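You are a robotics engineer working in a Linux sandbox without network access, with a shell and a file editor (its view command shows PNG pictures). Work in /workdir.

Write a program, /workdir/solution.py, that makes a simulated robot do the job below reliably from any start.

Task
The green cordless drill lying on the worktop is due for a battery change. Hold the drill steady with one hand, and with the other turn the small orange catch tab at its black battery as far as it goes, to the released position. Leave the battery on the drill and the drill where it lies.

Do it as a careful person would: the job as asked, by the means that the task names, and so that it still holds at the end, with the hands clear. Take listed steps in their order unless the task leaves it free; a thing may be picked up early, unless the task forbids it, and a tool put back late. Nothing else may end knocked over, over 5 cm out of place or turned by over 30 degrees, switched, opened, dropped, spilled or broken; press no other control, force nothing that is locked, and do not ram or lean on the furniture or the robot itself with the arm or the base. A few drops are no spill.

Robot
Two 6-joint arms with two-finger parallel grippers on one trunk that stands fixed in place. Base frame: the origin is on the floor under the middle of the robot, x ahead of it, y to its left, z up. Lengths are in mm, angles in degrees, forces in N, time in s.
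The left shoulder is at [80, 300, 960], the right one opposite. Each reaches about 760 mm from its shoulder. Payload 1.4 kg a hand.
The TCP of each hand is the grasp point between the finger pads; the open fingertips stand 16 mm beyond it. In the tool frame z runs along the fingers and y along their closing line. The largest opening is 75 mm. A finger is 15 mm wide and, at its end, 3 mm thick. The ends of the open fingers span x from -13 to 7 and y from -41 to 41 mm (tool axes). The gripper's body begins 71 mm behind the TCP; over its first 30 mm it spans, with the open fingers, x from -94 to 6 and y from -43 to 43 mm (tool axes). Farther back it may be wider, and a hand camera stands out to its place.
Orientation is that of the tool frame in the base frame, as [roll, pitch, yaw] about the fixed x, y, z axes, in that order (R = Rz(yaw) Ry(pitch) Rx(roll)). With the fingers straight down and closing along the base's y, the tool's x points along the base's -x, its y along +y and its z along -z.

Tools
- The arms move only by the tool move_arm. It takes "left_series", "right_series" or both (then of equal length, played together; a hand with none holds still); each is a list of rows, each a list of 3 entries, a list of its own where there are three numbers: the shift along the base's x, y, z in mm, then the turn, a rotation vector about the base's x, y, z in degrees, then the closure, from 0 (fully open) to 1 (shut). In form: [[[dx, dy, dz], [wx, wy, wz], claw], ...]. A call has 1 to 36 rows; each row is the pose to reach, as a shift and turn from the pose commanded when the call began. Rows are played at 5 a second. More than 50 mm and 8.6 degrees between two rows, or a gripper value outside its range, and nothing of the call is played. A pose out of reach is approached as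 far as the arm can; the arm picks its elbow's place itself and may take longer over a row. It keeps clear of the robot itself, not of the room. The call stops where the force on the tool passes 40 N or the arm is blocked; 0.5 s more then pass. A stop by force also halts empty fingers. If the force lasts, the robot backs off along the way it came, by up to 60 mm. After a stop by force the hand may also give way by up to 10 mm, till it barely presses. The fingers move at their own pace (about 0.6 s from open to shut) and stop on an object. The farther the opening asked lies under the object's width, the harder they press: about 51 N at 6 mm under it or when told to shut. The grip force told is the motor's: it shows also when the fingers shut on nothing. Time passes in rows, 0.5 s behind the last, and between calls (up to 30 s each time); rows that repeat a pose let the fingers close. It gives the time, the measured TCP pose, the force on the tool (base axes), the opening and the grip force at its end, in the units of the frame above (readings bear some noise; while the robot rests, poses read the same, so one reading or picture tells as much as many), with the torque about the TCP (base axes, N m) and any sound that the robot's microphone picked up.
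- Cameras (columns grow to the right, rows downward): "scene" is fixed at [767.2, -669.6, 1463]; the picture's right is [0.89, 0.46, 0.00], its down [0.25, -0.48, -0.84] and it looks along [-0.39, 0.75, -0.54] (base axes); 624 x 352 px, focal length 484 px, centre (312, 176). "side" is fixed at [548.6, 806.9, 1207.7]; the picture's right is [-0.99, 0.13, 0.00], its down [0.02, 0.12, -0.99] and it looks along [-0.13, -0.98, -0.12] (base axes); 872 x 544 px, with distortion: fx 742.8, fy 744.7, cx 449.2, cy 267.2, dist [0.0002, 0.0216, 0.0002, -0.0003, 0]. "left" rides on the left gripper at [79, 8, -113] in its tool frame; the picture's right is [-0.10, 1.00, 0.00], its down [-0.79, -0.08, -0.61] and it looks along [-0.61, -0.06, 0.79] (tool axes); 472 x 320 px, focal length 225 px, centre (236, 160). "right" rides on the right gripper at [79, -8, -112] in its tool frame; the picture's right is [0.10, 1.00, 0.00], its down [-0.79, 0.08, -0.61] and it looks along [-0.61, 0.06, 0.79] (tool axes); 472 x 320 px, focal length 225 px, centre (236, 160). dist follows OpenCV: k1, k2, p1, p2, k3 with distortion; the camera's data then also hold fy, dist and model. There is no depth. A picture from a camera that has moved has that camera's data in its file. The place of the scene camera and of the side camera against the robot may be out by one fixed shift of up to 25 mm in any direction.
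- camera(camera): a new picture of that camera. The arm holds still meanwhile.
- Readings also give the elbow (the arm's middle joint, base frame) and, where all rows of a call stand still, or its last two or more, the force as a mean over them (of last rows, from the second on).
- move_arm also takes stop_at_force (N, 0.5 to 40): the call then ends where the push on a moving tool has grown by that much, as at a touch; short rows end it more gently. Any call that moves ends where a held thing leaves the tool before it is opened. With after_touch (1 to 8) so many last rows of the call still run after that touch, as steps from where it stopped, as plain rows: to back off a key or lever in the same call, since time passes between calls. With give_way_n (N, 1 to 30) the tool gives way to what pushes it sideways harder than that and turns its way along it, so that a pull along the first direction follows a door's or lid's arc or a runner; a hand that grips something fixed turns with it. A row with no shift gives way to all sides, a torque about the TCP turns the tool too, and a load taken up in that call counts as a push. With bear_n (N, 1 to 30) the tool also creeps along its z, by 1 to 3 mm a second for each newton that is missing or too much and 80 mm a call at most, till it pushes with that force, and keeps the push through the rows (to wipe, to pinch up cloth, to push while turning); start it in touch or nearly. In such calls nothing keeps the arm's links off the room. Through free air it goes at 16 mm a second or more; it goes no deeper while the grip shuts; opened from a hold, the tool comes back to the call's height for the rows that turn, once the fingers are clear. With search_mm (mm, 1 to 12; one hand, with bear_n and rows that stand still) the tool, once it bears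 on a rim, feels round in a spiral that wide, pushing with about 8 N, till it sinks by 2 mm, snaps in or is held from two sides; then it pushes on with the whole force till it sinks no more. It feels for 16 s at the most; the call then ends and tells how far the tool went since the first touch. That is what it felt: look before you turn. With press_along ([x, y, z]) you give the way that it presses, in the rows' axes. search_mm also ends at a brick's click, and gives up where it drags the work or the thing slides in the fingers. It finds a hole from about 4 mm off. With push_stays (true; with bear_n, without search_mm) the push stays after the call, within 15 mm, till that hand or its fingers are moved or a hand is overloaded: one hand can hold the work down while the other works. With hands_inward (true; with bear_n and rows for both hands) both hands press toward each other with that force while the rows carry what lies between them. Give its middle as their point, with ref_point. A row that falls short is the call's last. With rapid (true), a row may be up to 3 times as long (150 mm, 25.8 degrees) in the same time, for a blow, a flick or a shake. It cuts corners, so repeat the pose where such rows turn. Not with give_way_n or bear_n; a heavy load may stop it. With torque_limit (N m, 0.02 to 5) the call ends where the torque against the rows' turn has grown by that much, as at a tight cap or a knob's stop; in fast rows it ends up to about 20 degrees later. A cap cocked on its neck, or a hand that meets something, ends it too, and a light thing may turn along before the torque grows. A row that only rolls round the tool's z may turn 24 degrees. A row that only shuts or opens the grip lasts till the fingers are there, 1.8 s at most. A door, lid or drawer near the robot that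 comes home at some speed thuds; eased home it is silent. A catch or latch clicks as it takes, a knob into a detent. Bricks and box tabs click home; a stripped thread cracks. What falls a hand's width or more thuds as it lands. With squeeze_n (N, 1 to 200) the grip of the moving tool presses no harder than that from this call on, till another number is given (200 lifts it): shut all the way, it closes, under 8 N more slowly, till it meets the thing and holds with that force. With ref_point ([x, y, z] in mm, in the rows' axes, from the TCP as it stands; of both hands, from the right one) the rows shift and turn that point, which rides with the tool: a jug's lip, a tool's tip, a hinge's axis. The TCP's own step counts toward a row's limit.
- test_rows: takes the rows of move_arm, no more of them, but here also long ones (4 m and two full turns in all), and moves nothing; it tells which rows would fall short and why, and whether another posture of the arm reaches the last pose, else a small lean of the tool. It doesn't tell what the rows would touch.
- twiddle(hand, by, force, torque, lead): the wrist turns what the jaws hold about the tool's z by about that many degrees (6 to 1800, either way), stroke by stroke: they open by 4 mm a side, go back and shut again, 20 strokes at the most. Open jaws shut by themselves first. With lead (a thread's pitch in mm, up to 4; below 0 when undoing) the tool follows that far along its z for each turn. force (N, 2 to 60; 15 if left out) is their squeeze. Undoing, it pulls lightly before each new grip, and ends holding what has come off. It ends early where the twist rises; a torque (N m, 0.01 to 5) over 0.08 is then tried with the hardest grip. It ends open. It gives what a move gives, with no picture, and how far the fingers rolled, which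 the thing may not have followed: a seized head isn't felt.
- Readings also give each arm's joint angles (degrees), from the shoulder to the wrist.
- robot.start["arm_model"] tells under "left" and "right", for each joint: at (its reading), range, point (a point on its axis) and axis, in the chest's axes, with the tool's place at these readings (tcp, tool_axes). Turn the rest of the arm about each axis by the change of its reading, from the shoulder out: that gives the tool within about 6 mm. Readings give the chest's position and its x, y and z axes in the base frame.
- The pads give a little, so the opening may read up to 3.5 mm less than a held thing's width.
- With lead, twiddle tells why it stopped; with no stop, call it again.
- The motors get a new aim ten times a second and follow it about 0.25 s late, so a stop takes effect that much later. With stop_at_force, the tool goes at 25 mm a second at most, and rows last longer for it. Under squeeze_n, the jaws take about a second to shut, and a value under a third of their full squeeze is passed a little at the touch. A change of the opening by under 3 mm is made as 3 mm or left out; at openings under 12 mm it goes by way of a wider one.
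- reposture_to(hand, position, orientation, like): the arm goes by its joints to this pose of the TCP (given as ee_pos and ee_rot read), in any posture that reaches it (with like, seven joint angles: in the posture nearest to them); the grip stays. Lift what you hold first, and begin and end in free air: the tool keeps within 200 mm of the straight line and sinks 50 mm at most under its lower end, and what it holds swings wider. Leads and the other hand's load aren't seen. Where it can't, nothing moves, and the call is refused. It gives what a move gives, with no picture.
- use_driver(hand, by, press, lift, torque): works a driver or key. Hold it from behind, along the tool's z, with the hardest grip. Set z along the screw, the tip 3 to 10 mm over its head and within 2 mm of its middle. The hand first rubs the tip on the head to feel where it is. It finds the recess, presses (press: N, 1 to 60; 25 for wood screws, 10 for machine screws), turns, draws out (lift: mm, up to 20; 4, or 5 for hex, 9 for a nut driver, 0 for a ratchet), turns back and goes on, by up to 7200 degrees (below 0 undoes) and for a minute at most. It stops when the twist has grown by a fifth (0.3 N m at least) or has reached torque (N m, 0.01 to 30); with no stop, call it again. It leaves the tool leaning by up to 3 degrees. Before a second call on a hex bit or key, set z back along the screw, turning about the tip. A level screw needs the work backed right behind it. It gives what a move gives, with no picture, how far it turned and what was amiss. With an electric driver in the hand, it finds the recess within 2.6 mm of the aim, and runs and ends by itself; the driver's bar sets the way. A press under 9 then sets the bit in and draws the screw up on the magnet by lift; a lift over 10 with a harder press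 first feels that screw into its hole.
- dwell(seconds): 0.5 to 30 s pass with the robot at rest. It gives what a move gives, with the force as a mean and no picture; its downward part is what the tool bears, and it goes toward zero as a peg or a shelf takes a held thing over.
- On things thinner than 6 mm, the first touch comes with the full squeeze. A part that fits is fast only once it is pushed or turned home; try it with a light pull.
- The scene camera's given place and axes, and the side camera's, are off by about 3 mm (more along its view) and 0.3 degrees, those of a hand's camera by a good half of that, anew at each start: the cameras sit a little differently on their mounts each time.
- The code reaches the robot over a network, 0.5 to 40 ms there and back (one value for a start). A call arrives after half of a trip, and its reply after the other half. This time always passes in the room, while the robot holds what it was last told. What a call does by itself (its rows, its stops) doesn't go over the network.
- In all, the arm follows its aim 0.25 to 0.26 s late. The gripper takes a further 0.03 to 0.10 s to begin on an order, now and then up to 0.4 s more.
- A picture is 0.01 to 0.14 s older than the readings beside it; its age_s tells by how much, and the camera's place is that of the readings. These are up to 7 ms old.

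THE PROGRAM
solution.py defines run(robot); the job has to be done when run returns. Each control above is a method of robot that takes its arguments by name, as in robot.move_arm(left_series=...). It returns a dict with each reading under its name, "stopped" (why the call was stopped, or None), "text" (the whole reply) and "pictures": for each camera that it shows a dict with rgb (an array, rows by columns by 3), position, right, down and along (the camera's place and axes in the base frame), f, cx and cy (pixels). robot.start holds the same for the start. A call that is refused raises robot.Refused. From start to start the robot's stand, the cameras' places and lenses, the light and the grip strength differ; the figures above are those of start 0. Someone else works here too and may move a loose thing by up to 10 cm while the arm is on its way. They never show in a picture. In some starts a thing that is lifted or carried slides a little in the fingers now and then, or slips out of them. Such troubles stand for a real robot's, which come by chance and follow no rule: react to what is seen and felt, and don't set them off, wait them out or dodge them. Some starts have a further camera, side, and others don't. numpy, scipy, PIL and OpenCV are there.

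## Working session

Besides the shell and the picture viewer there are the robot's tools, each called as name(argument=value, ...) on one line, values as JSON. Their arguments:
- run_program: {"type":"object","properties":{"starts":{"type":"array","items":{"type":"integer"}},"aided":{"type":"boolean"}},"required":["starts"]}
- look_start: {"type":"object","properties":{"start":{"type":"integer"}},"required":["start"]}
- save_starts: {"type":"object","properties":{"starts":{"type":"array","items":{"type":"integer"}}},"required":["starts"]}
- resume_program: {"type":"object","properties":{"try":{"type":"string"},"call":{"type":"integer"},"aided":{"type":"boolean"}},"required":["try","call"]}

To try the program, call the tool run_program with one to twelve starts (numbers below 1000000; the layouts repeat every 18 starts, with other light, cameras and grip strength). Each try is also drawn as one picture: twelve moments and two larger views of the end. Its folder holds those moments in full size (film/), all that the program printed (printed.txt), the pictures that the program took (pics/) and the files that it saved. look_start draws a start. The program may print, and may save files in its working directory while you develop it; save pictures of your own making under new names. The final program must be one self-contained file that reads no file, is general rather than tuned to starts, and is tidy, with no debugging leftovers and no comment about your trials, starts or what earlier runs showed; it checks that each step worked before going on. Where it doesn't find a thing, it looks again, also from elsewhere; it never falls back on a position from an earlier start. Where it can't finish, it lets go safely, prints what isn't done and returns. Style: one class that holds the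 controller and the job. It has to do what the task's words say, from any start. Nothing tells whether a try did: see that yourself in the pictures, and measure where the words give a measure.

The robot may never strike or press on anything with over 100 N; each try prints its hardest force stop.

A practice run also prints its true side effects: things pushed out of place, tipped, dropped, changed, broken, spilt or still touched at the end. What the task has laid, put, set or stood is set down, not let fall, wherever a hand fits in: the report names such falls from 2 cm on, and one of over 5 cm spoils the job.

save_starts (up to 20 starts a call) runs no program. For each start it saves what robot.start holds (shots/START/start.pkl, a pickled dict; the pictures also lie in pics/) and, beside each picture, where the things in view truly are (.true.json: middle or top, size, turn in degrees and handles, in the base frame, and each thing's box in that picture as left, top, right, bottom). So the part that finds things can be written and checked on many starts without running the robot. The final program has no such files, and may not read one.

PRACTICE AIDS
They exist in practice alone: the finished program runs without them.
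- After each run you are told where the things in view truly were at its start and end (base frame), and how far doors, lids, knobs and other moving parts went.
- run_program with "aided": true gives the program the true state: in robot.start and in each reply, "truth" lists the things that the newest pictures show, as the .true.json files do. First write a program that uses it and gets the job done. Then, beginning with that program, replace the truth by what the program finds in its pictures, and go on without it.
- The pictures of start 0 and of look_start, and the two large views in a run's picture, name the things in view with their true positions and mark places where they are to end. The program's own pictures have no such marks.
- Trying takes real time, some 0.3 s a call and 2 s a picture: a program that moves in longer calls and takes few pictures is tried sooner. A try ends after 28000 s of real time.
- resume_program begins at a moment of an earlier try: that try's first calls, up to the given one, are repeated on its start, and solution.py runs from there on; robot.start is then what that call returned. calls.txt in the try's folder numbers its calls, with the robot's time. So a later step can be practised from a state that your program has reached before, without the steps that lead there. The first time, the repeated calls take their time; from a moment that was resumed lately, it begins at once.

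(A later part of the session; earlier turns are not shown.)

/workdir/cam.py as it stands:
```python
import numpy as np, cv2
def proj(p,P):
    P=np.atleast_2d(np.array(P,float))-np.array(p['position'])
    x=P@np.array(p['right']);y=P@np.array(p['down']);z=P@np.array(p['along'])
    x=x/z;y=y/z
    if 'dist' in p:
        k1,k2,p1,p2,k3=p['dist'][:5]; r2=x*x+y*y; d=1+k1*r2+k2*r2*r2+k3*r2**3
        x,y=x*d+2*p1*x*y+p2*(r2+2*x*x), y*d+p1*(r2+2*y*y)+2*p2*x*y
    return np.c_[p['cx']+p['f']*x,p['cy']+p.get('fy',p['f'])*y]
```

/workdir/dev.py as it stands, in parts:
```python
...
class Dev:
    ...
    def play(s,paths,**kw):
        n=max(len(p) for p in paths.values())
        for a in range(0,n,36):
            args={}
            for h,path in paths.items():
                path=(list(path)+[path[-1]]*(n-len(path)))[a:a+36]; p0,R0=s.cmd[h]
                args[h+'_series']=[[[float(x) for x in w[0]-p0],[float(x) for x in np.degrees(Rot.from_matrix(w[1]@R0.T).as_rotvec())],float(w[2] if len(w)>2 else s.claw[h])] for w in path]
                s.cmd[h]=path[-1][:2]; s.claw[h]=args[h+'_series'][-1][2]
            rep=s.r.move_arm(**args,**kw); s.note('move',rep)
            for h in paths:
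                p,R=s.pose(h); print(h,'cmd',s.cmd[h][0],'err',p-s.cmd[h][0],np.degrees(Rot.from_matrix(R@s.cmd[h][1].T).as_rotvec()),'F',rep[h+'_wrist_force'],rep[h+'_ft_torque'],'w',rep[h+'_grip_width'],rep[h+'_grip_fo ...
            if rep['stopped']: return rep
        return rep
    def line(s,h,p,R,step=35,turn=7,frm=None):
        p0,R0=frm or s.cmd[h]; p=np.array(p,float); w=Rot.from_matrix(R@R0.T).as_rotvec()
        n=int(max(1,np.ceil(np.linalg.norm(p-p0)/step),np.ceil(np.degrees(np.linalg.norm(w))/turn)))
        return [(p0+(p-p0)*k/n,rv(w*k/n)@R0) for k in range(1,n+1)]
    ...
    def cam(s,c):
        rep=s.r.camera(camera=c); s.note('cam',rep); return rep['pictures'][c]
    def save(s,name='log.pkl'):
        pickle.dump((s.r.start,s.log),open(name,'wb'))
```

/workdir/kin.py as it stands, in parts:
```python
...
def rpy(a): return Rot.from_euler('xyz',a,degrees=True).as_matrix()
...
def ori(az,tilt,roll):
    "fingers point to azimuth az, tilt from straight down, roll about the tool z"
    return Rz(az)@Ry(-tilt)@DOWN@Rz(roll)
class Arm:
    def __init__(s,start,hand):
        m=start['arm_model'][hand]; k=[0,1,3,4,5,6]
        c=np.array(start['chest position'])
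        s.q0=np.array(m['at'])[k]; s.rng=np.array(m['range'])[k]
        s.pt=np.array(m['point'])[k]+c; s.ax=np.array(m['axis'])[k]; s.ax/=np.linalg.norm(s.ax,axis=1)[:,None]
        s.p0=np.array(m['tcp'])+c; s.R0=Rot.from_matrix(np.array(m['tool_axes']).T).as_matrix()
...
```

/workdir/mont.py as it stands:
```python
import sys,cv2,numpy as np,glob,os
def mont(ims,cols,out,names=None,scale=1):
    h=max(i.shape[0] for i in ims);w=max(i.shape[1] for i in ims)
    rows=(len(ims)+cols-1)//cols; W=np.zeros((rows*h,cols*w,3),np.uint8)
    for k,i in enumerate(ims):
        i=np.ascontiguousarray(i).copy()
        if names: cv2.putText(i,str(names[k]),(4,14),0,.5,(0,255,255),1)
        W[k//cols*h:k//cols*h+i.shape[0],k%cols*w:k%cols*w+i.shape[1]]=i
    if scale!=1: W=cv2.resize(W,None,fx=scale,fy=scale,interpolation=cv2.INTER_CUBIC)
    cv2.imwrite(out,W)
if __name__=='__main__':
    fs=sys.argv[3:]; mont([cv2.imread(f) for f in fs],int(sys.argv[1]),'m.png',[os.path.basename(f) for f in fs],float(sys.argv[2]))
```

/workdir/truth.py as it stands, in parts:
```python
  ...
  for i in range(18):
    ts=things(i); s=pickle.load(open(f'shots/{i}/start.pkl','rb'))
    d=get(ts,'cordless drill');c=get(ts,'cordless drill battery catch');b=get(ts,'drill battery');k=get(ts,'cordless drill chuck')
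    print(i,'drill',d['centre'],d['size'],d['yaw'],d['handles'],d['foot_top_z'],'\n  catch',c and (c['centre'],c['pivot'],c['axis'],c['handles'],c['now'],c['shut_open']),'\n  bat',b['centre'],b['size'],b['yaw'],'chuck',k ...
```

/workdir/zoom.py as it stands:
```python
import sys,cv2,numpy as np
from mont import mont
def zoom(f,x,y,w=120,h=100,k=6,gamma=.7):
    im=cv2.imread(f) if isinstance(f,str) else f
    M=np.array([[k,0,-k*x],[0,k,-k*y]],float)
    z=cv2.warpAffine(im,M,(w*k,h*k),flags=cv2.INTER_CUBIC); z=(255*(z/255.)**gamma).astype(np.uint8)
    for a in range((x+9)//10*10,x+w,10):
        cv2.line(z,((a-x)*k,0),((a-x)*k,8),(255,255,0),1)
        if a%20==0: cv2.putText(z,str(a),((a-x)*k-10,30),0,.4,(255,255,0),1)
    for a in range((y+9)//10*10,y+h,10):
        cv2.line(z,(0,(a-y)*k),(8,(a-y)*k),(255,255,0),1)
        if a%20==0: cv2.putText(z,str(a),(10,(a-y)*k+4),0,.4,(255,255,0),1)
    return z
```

View /workdir/m.png

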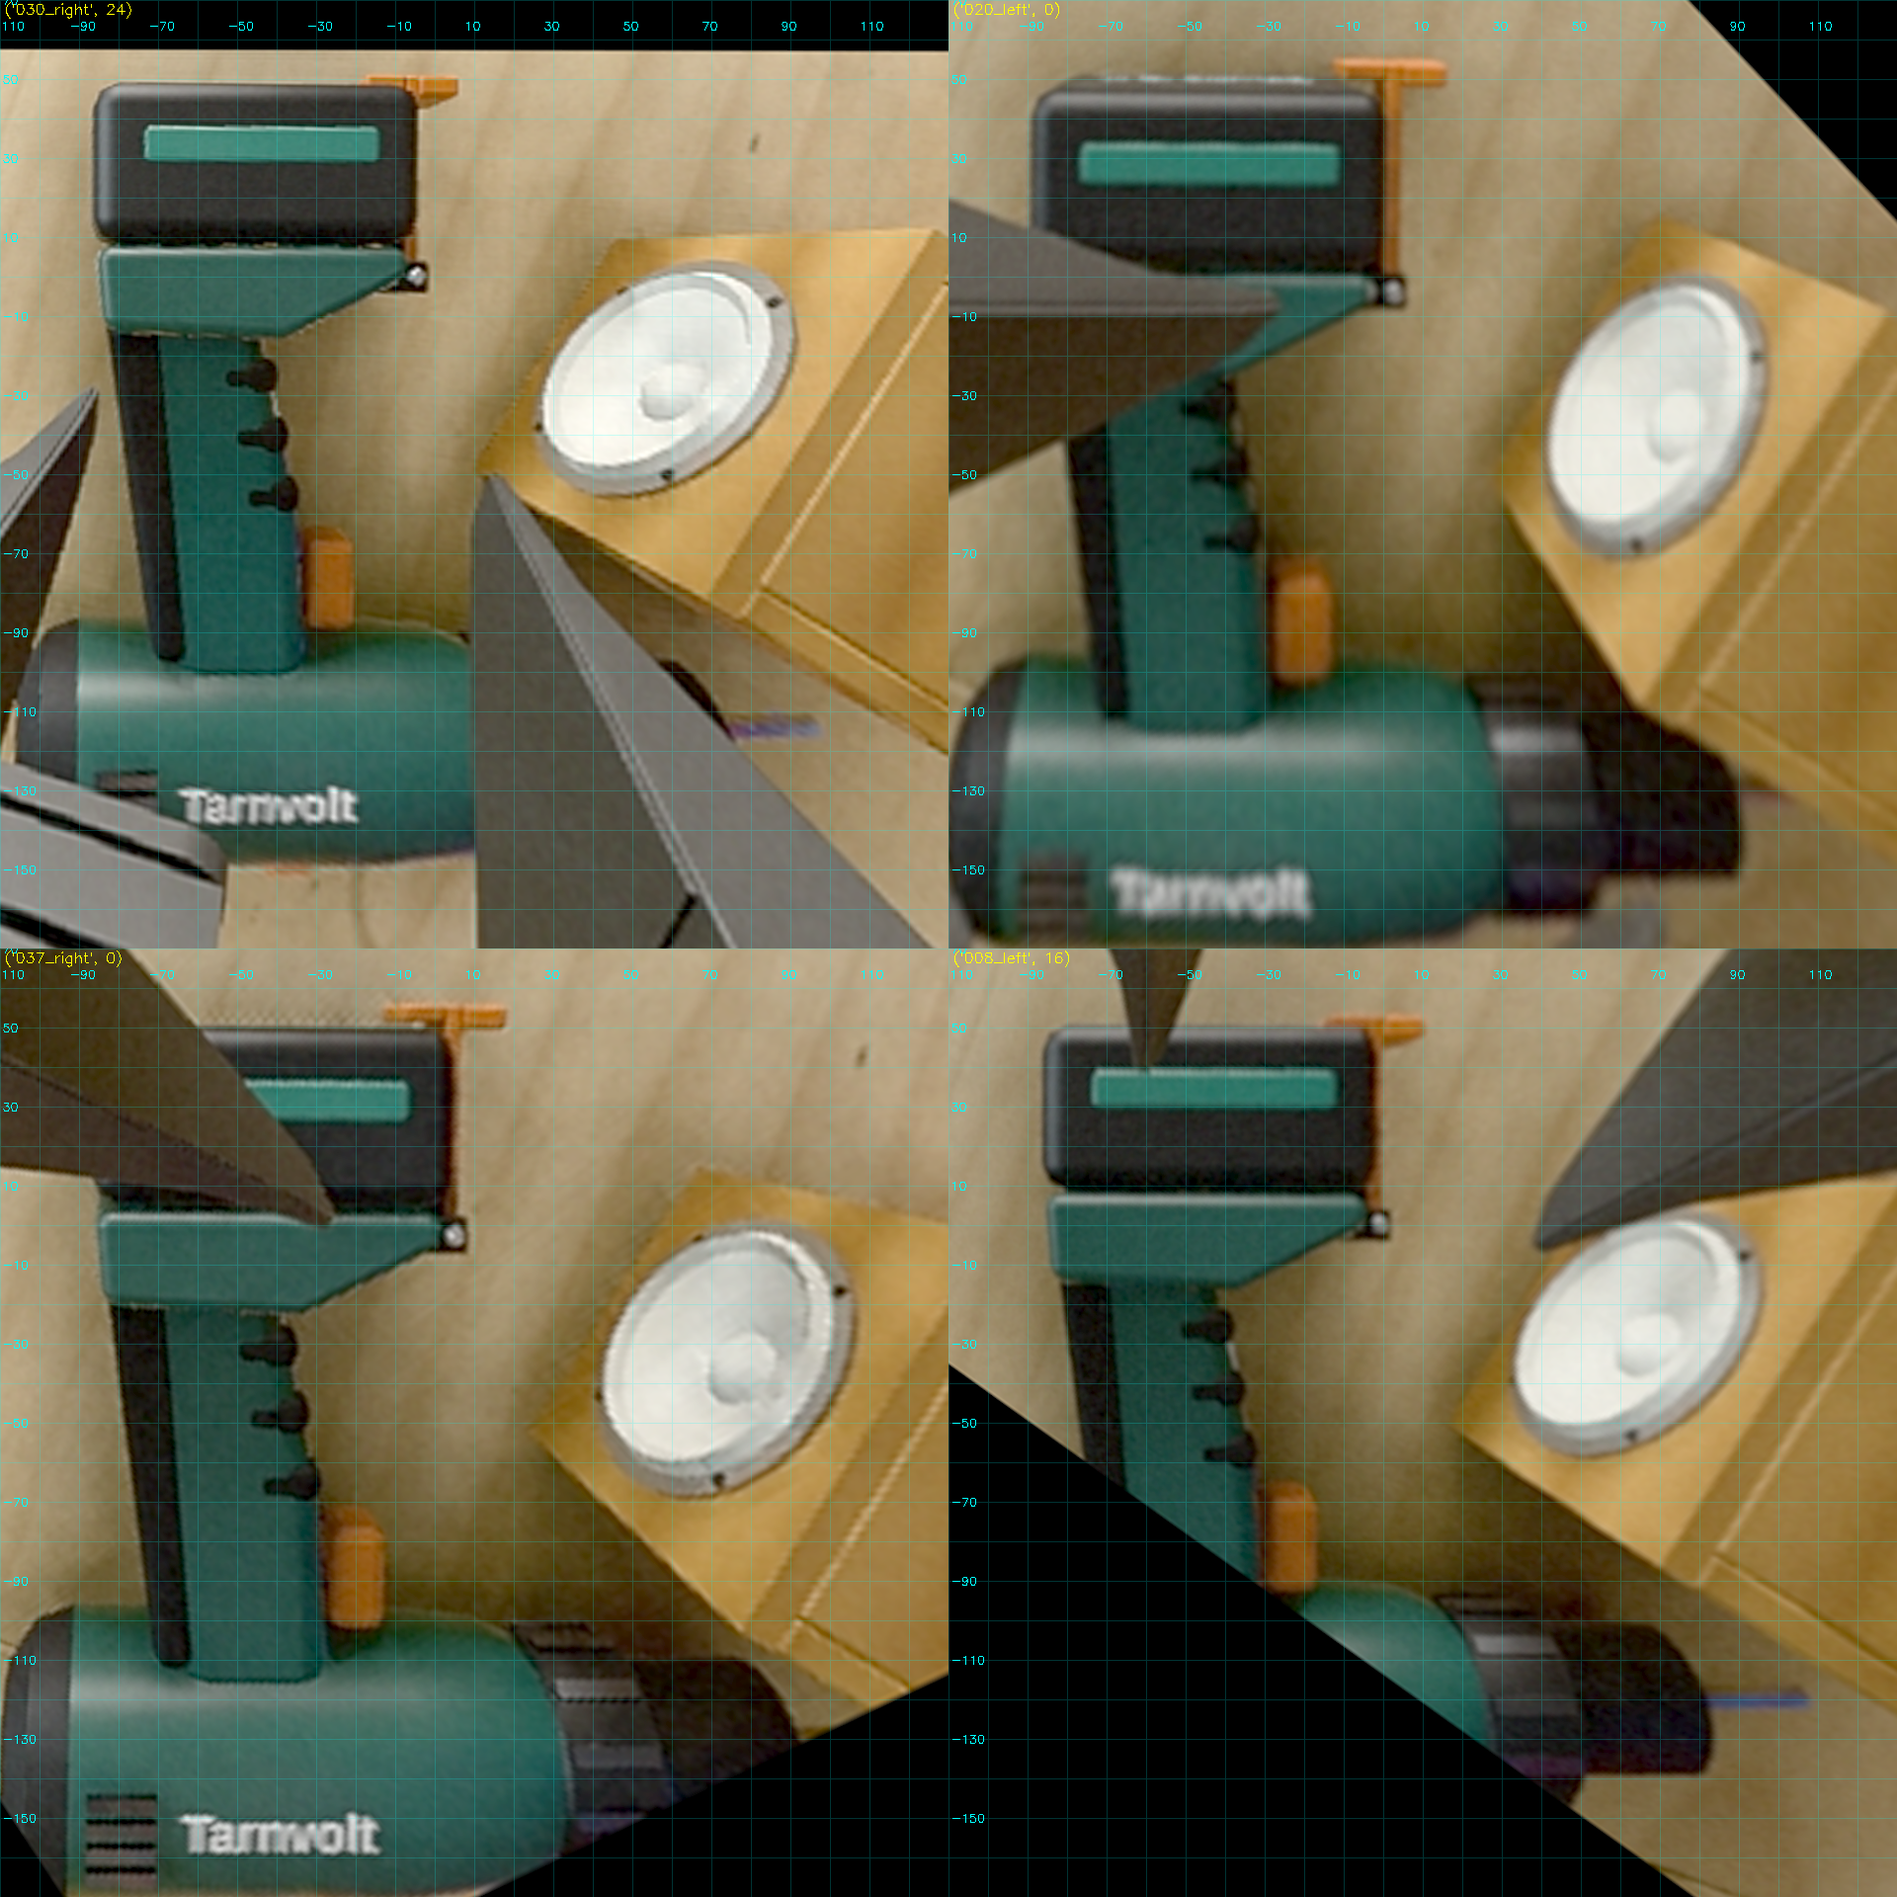

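```bash
cd /workdir; cat > solution.py <<'E'
import sys,os
sys.path.insert(0,'/workdir')
from dev import *
def run(robot):
    d=Dev(robot)
    d.play({h:d.line(h,[290,d.cmd[h][0][1],1080],ori(0,20,0)) for h in d.arm})
    h='left'
    d.play({h:d.line(h,[500,300,1160],ori(0,60,0))})
    d.play({h:d.line(h,[580,300,1160],ori(0,90,0))})
    for roll in (0,-90,90):
        d.play({h:d.line(h,[580,300,1160],ori(0,90,roll))})
        for c in (0,1):
            d.play({h:[(*d.cmd[h],c)]*4}); d.cam('side')
            if roll==0: d.cam('left')
    for c in (.25,.5,.75):
        d.play({h:[(*d.cmd[h],c)]*4}); d.cam('left')
    d.save()
E
python3 - <<'E'
import cv2,numpy as np
from zoom import *
mont([zoom(f'shots/{i}/pics/000_left.png',160,110,150,60,3) for i in range(18)],4,'m.png')
E
```

```text
(no output)
```

run_program(starts=[0], aided=true)

```text
start 0: the program ran to its end; ended at 30 s after 26 calls; force stops 0; side effects: none; picture: runs/003_start0/film.png
truly, at the start (base frame, mm): cordless drill middle [557.0, -109.0, 948.0], turned 177.0 degrees; cordless drill battery catch middle [548.0, 6.0, 948.0], turned to 0.0 degrees (shut 0.0, open 60.0); hex key middle [435.0, -178.0, 922.0], turned -80.0 degrees; spanner middle [445.0, -512.0, 924.0], turned -96.0 degrees; audio jack middle [578.0, 198.0, 926.0], turned -70.0 degrees; cordless drill direction slider middle [585.0, -194.0, 948.0], slid to 0.0 (shut 0.0, open 14.0); boring bit middle [612.0, 326.0, 931.0], turned -90.0 degrees; glue gun power switch middle [608.0, -359.0, 982.0], turned to -7.0 degrees (shut -7.0, open 7.0); cordless drill trigger middle [569.0, -117.0, 948.0], slid to -0.0 (shut 0.0, open 8.0); clear bit tray middle [640.0, 312.0, 940.0], turned -90.0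 degrees; boring bit middle [640.0, 326.0, 933.0], turned -90.0 degrees; glue gun middle [648.0, -391.0, 948.0], turned 34.0 degrees; drill battery middle [506.0, -16.0, 948.0], turned -156.0 degrees; boring bit middle [668.0, 326.0, 934.0], turned -90.0 degrees; safety goggles middle [560.0, -591.0, 957.0], turned -90.0 degrees; cordless drill chuck middle [669.0, -128.0, 948.0], turned to -0.0 degrees (shut 0.0, open 360.0)
truly, at the end (base frame, mm): cordless drill middle [557.0, -109.0, 948.0], turned 177.0 degrees; cordless drill battery catch middle [548.0, 6.0, 948.0], turned to 0.0 degrees (shut 0.0, open 60.0); hex key middle [435.0, -178.0, 922.0], turned -80.0 degrees; boring bit middle [612.0, 326.0, 931.0], turned -90.0 degrees; boring bit middle [640.0, 326.0, 933.0], turned -90.0 degrees; clear bit tray middle [640.0, 312.0, 940.0], turned -90.0 degrees; boring bit middle [668.0, 326.0, 934.0], turned -90.0 degrees; drill press feed lever middle [700.0, 436.0, 1330.0], turned to -0.0 degrees (shut 0.0, open 100.0); drill press chuck guard middle [632.0, 535.0, 1236.0], turned to 0.0 degrees (shut 0.0, open 85.0); audio jack middle [578.0, 198.0, 926.0], turned -70.0 degrees; drill press chuck middle [670.0, 535.0, 1233.0], turned to 0.0 degrees (shut 0.0, open 360.0); drill press quill middle [670.0, 535.0, 1297.0], slid to 0.0 (shut 0.0, open 50.0); spanner middle [445.0, -512.0, 924.0], turned -96.0 degrees; glue gun power switch middle [608.0, -359.0, 982.0], turned to -7.0 degrees (shut -7.0, open 7.0); cordless drill direction slider middle [585.0, -194.0, 948.0], slid to 0.0 (shut 0.0, open 14.0); cordless drill trigger middle [569.0, -117.0, 948.0], slid to -0.0 (shut 0.0, open 8.0)
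truly, parts that move: cordless drill battery catch turns from 0 (shut) to 60 (open) degrees: 0 at the start, 0 to 0 on the way, 0 at the end; cordless drill direction slider slides from 0 (shut) to 14 (open) mm: 0 at the start, 0 to 0 on the way, 0 at the end; glue gun power switch turns from -7 (shut) to 7 (open) degrees: -7 at the start, -7 to -7 on the way, -7 at the end; cordless drill trigger slides from 0 (shut) to 8 (open) mm: -0 at the start, -0 to -0 on the way, -0 at the end; cordless drill chuck turns from 0 (shut) to 360 (open) degrees: -0 at the start, -0 to -0 on the way, -0 at the end; drill press chuck guard turns from 0 (shut) to 85 (open) degrees: 0 at the start, 0 to 0 on the way, 0 at the end; drill press feed lever turns from 0 (shut) to 100 (open) degrees: -0 at the start, -0 to -0 on the way, -0 at the end; drill press chuck turns from 0 (shut) to 360 (open) degrees: 0 at the start, 0 to 0 on the way, 0 at the end
left cmd [ 290.   298.7 1080. ] err [ 0.4 -0.6 -3.3] [-0.2  0.4 -0.1] F [-2.0, 0.6, -5.1] [-0.01, -0.08, 0.02] w 75.1 0.0 None []
right cmd [ 290.  -302.5 1080. ] err [ 1.2  0.5 -3.5] [-0.1  0.7 -0.1] F [-0.1, 0.3, -3.4] [0.02, -0.01, -0.02] w 75.1 0.1 None []
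left cmd [ 500.  300. 1160.] err [-3.4 -0.9 -2.1] [ 0.   0.9 -0.1] F [0.5, 0.1, 0.7] [0.03, 0.08, -0.03] w 75.1 0.1 None []
left cmd [ 580.  300. 1160.] err [-1.8 -0.1  5.5] [ 0.  -0.1 -0.1] F [-1.4, 0.7, 2.1] [0.06, 0.15, -0.02] w 75.1 0.1 None []
left cmd [ 580.  300. 1160.] err [-1.8  0.   5.4] [ 0.  -0.1 -0.1] F [0.6, -0.2, 1.5] [0.03, 0.06, 0.01] w 75.1 0.1 None []
left cmd [ 580.  300. 1160.] err [-1.8  0.   5.3] [ 0.1 -0.1 -0.1] F [0.5, -1.0, 2.7] [0.04, 0.09, 0.05] w 75.1 0.1 None []
left cmd [ 580.  300. 1160.] err [-1.8 -0.4  3.7] [ 0.1 -0.3 -0.1] F [-0.4, -1.1, 0.7] [0.03, 0.05, 0.03] w 0.0 36.9 None []
left cmd [ 580.  300. 1160.] err [-0.5 -0.6  4.6] [ 0.4 -0.1 -0.1] F [-0.5, 0.1, 2.3] [0.04, 0.07, 0.06] w 0.0 37.7 None []
left cmd [ 580.  300. 1160.] err [-0.6 -0.8  4.5] [ 0.1 -0.2 -0. ] F [0.2, -0.6, 2.0] [0.01, 0.01, 0.04] w 74.8 0.0 None []
left cmd [ 580.  300. 1160.] err [-0.6 -0.6  4.4] [ 0.1 -0.2 -0. ] F [0.6, -0.1, 1.0] [0.0, 0.02, 0.04] w 0.0 36.3 None []
left cmd [ 580.  300. 1160.] err [-0.9  1.2  5.6] [-0.4 -0.4 -0.2] F [-0.6, -0.3, 0.6] [-0.08, 0.06, -0.02] w 0.0 36.4 None []
left cmd [ 580.  300. 1160.] err [-1.5  1.1  4.4] [-0.3 -0.4  0.1] F [-2.9, 1.2, -0.5] [-0.01, -0.02, -0.03] w 74.5 0.2 None []
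left cmd [ 580.  300. 1160.] err [-1.1  0.8  3.5] [-0.1 -0.2  0.1] F [-0.2, 0.3, -0.1] [0.0, 0.0, -0.01] w 0.0 39.4 None []
left cmd [ 580.  300. 1160.] err [-1.   0.9  4.6] [-0.2 -0.6  0.1] F [-1.1, 0.6, 1.0] [-0.03, -0.02, -0.01] w 56.1 0.1 None []
left cmd [ 580.  300. 1160.] err [-1.   0.9  4.5] [-0.2 -0.5  0.1] F [-0.7, -0.1, 0.0] [-0.04, -0.01, 0.02] w 37.1 0.0 None []
left cmd [ 580.  300. 1160.] err [-1.   0.9  4.4] [-0.2 -0.5  0.1] F [-0.9, 1.1, 0.9] [-0.05, 0.01, -0.02] w 19.0 0.1 None []
```

View /workdir/m.png

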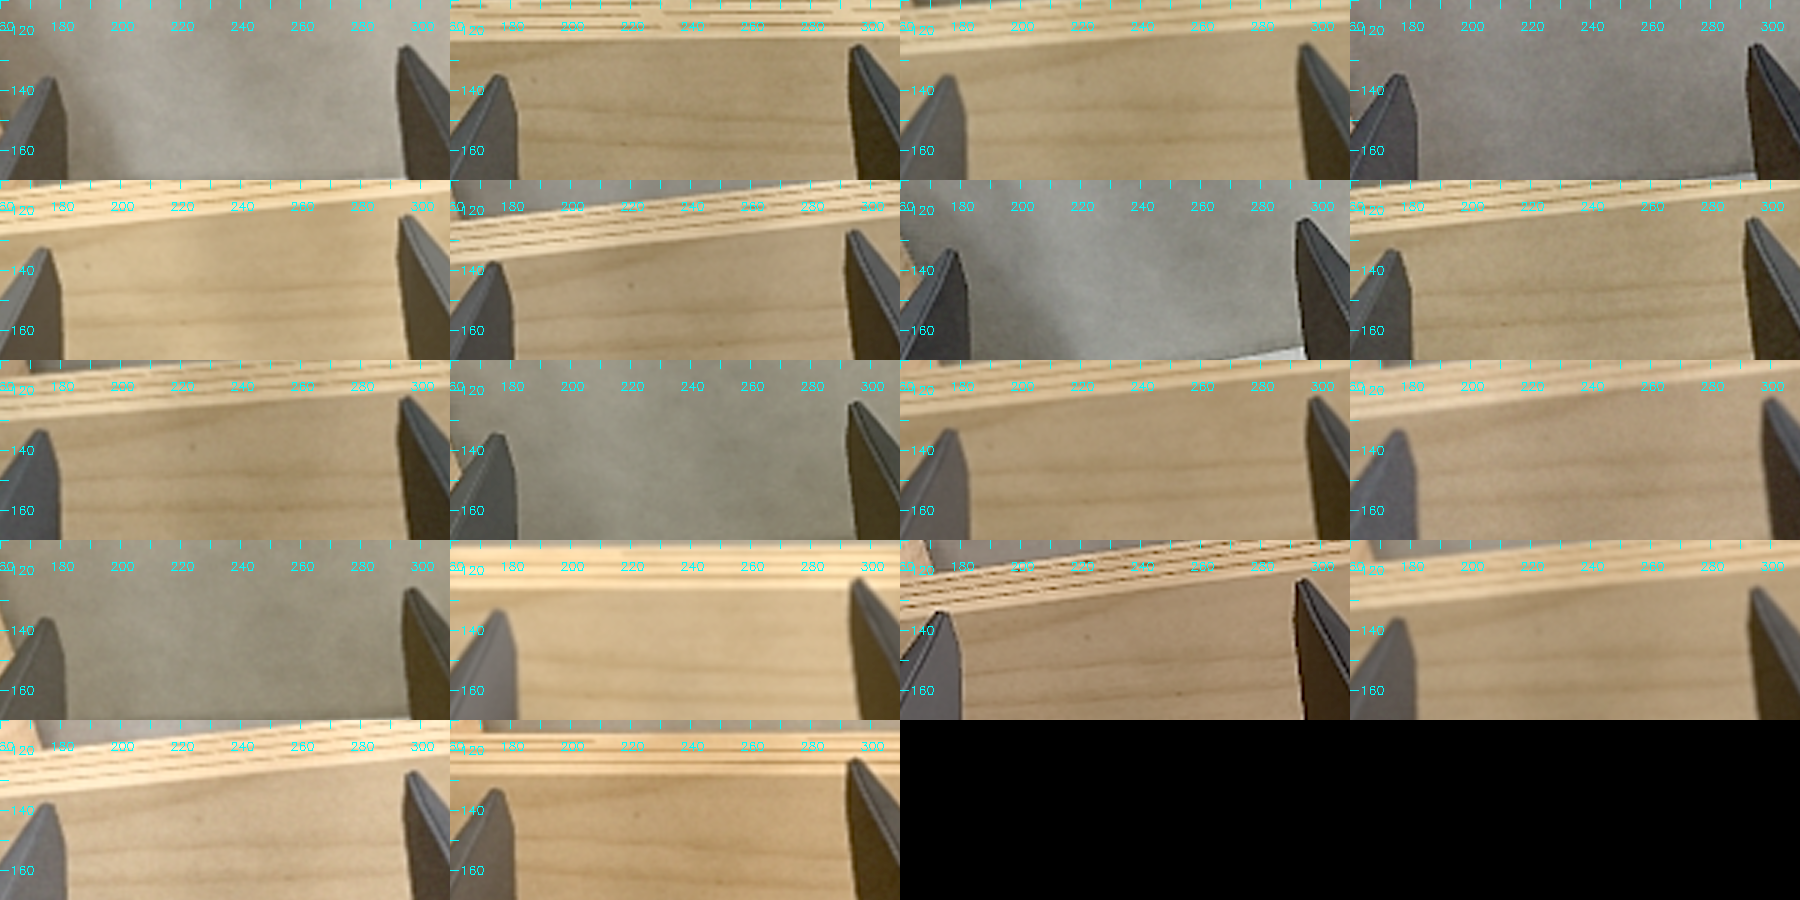

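```bash
cd /workdir; python3 - <<'E'
import pickle,cv2,numpy as np
from kin import *
from cam import proj
from mont import mont
np.set_printoptions(precision=3,suppress=True,linewidth=200)
for i in range(4):
  s=pickle.load(open(f'shots/{i}/start.pkl','rb'))
  for h in('left','right'):
    p=s['pictures'][h];R=rpy(s[h+'_ee_rot']);print(h,R.T@(p['position']-np.array(s[h+'_ee_pos'])),R.T@p['right'],R.T@p['along'])
st,log=pickle.load(open('runs/003_start0/log.pkl','rb'))
T=[];last={}
for tag,r in log:
    last={**last,**r}
    if tag=='cam' and 'side' in r['pictures']:
        p=r['pictures']['side'];P=np.array(last['left_ee_pos']);R=rpy(last['left_ee_rot'])
        k=3;U,V=np.meshgrid(np.arange(40,-260,-1/k),np.arange(130,-130,-1/k))
        up=R[:,0] if abs(R[2,0])>.7 else R[:,1]
        X=P+U[...,None]*R[:,2]+V[...,None]*up
        uv=proj(p,X.reshape(-1,3)).reshape(*U.shape,2).astype('f4')
        z=cv2.remap(p['rgb'][...,::-1],uv[...,0]-.5,uv[...,1]-.5,cv2.INTER_CUBIC);z=(255*(z/255.)**.5).astype(np.uint8);o=z.copy()
        for a in range(40,-260,-10): cv2.line(o,((40-a)*k,0),((40-a)*k,9999),(255,255,0),1)
        for a in range(130,-130,-10): cv2.line(o,(0,(130-a)*k),(9999,(130-a)*k),(255,255,0),1)
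        z=cv2.addWeighted(z,.8,o,.2,0)
        for a in range(40,-260,-20): cv2.putText(z,str(a),((40-a)*k-10,30),0,.4,(0,0,255),1)
        for a in range(120,-130,-20): cv2.putText(z,str(a),(2,(130-a)*k+4),0,.4,(0,0,255),1)
        T.append(z)
mont([T[1],T[2],T[3],T[4]],2,'m.png')
E
```

```text
left [  79.663    7.893 -112.617] [-0.096  0.995 -0.   ] [-0.609 -0.058  0.791]
right [  78.408   -7.09  -113.165] [0.098 0.995 0.001] [-0.609  0.059  0.791]
left [  78.008    8.208 -112.402] [-0.097  0.995 -0.   ] [-0.609 -0.059  0.791]
right [  79.119   -8.615 -113.421] [ 0.097  0.995 -0.001] [-0.609  0.06   0.791]
left [  79.55     8.19  -112.568] [-0.096  0.995  0.   ] [-0.608 -0.058  0.792]
right [  78.55    -7.329 -113.024] [ 0.099  0.995 -0.   ] [-0.608  0.061  0.791]
left [  79.472    8.659 -112.502] [-0.098  0.995  0.   ] [-0.609 -0.06   0.791]
right [  78.405   -7.814 -113.262] [0.097 0.995 0.001] [-0.609  0.058  0.791]
```

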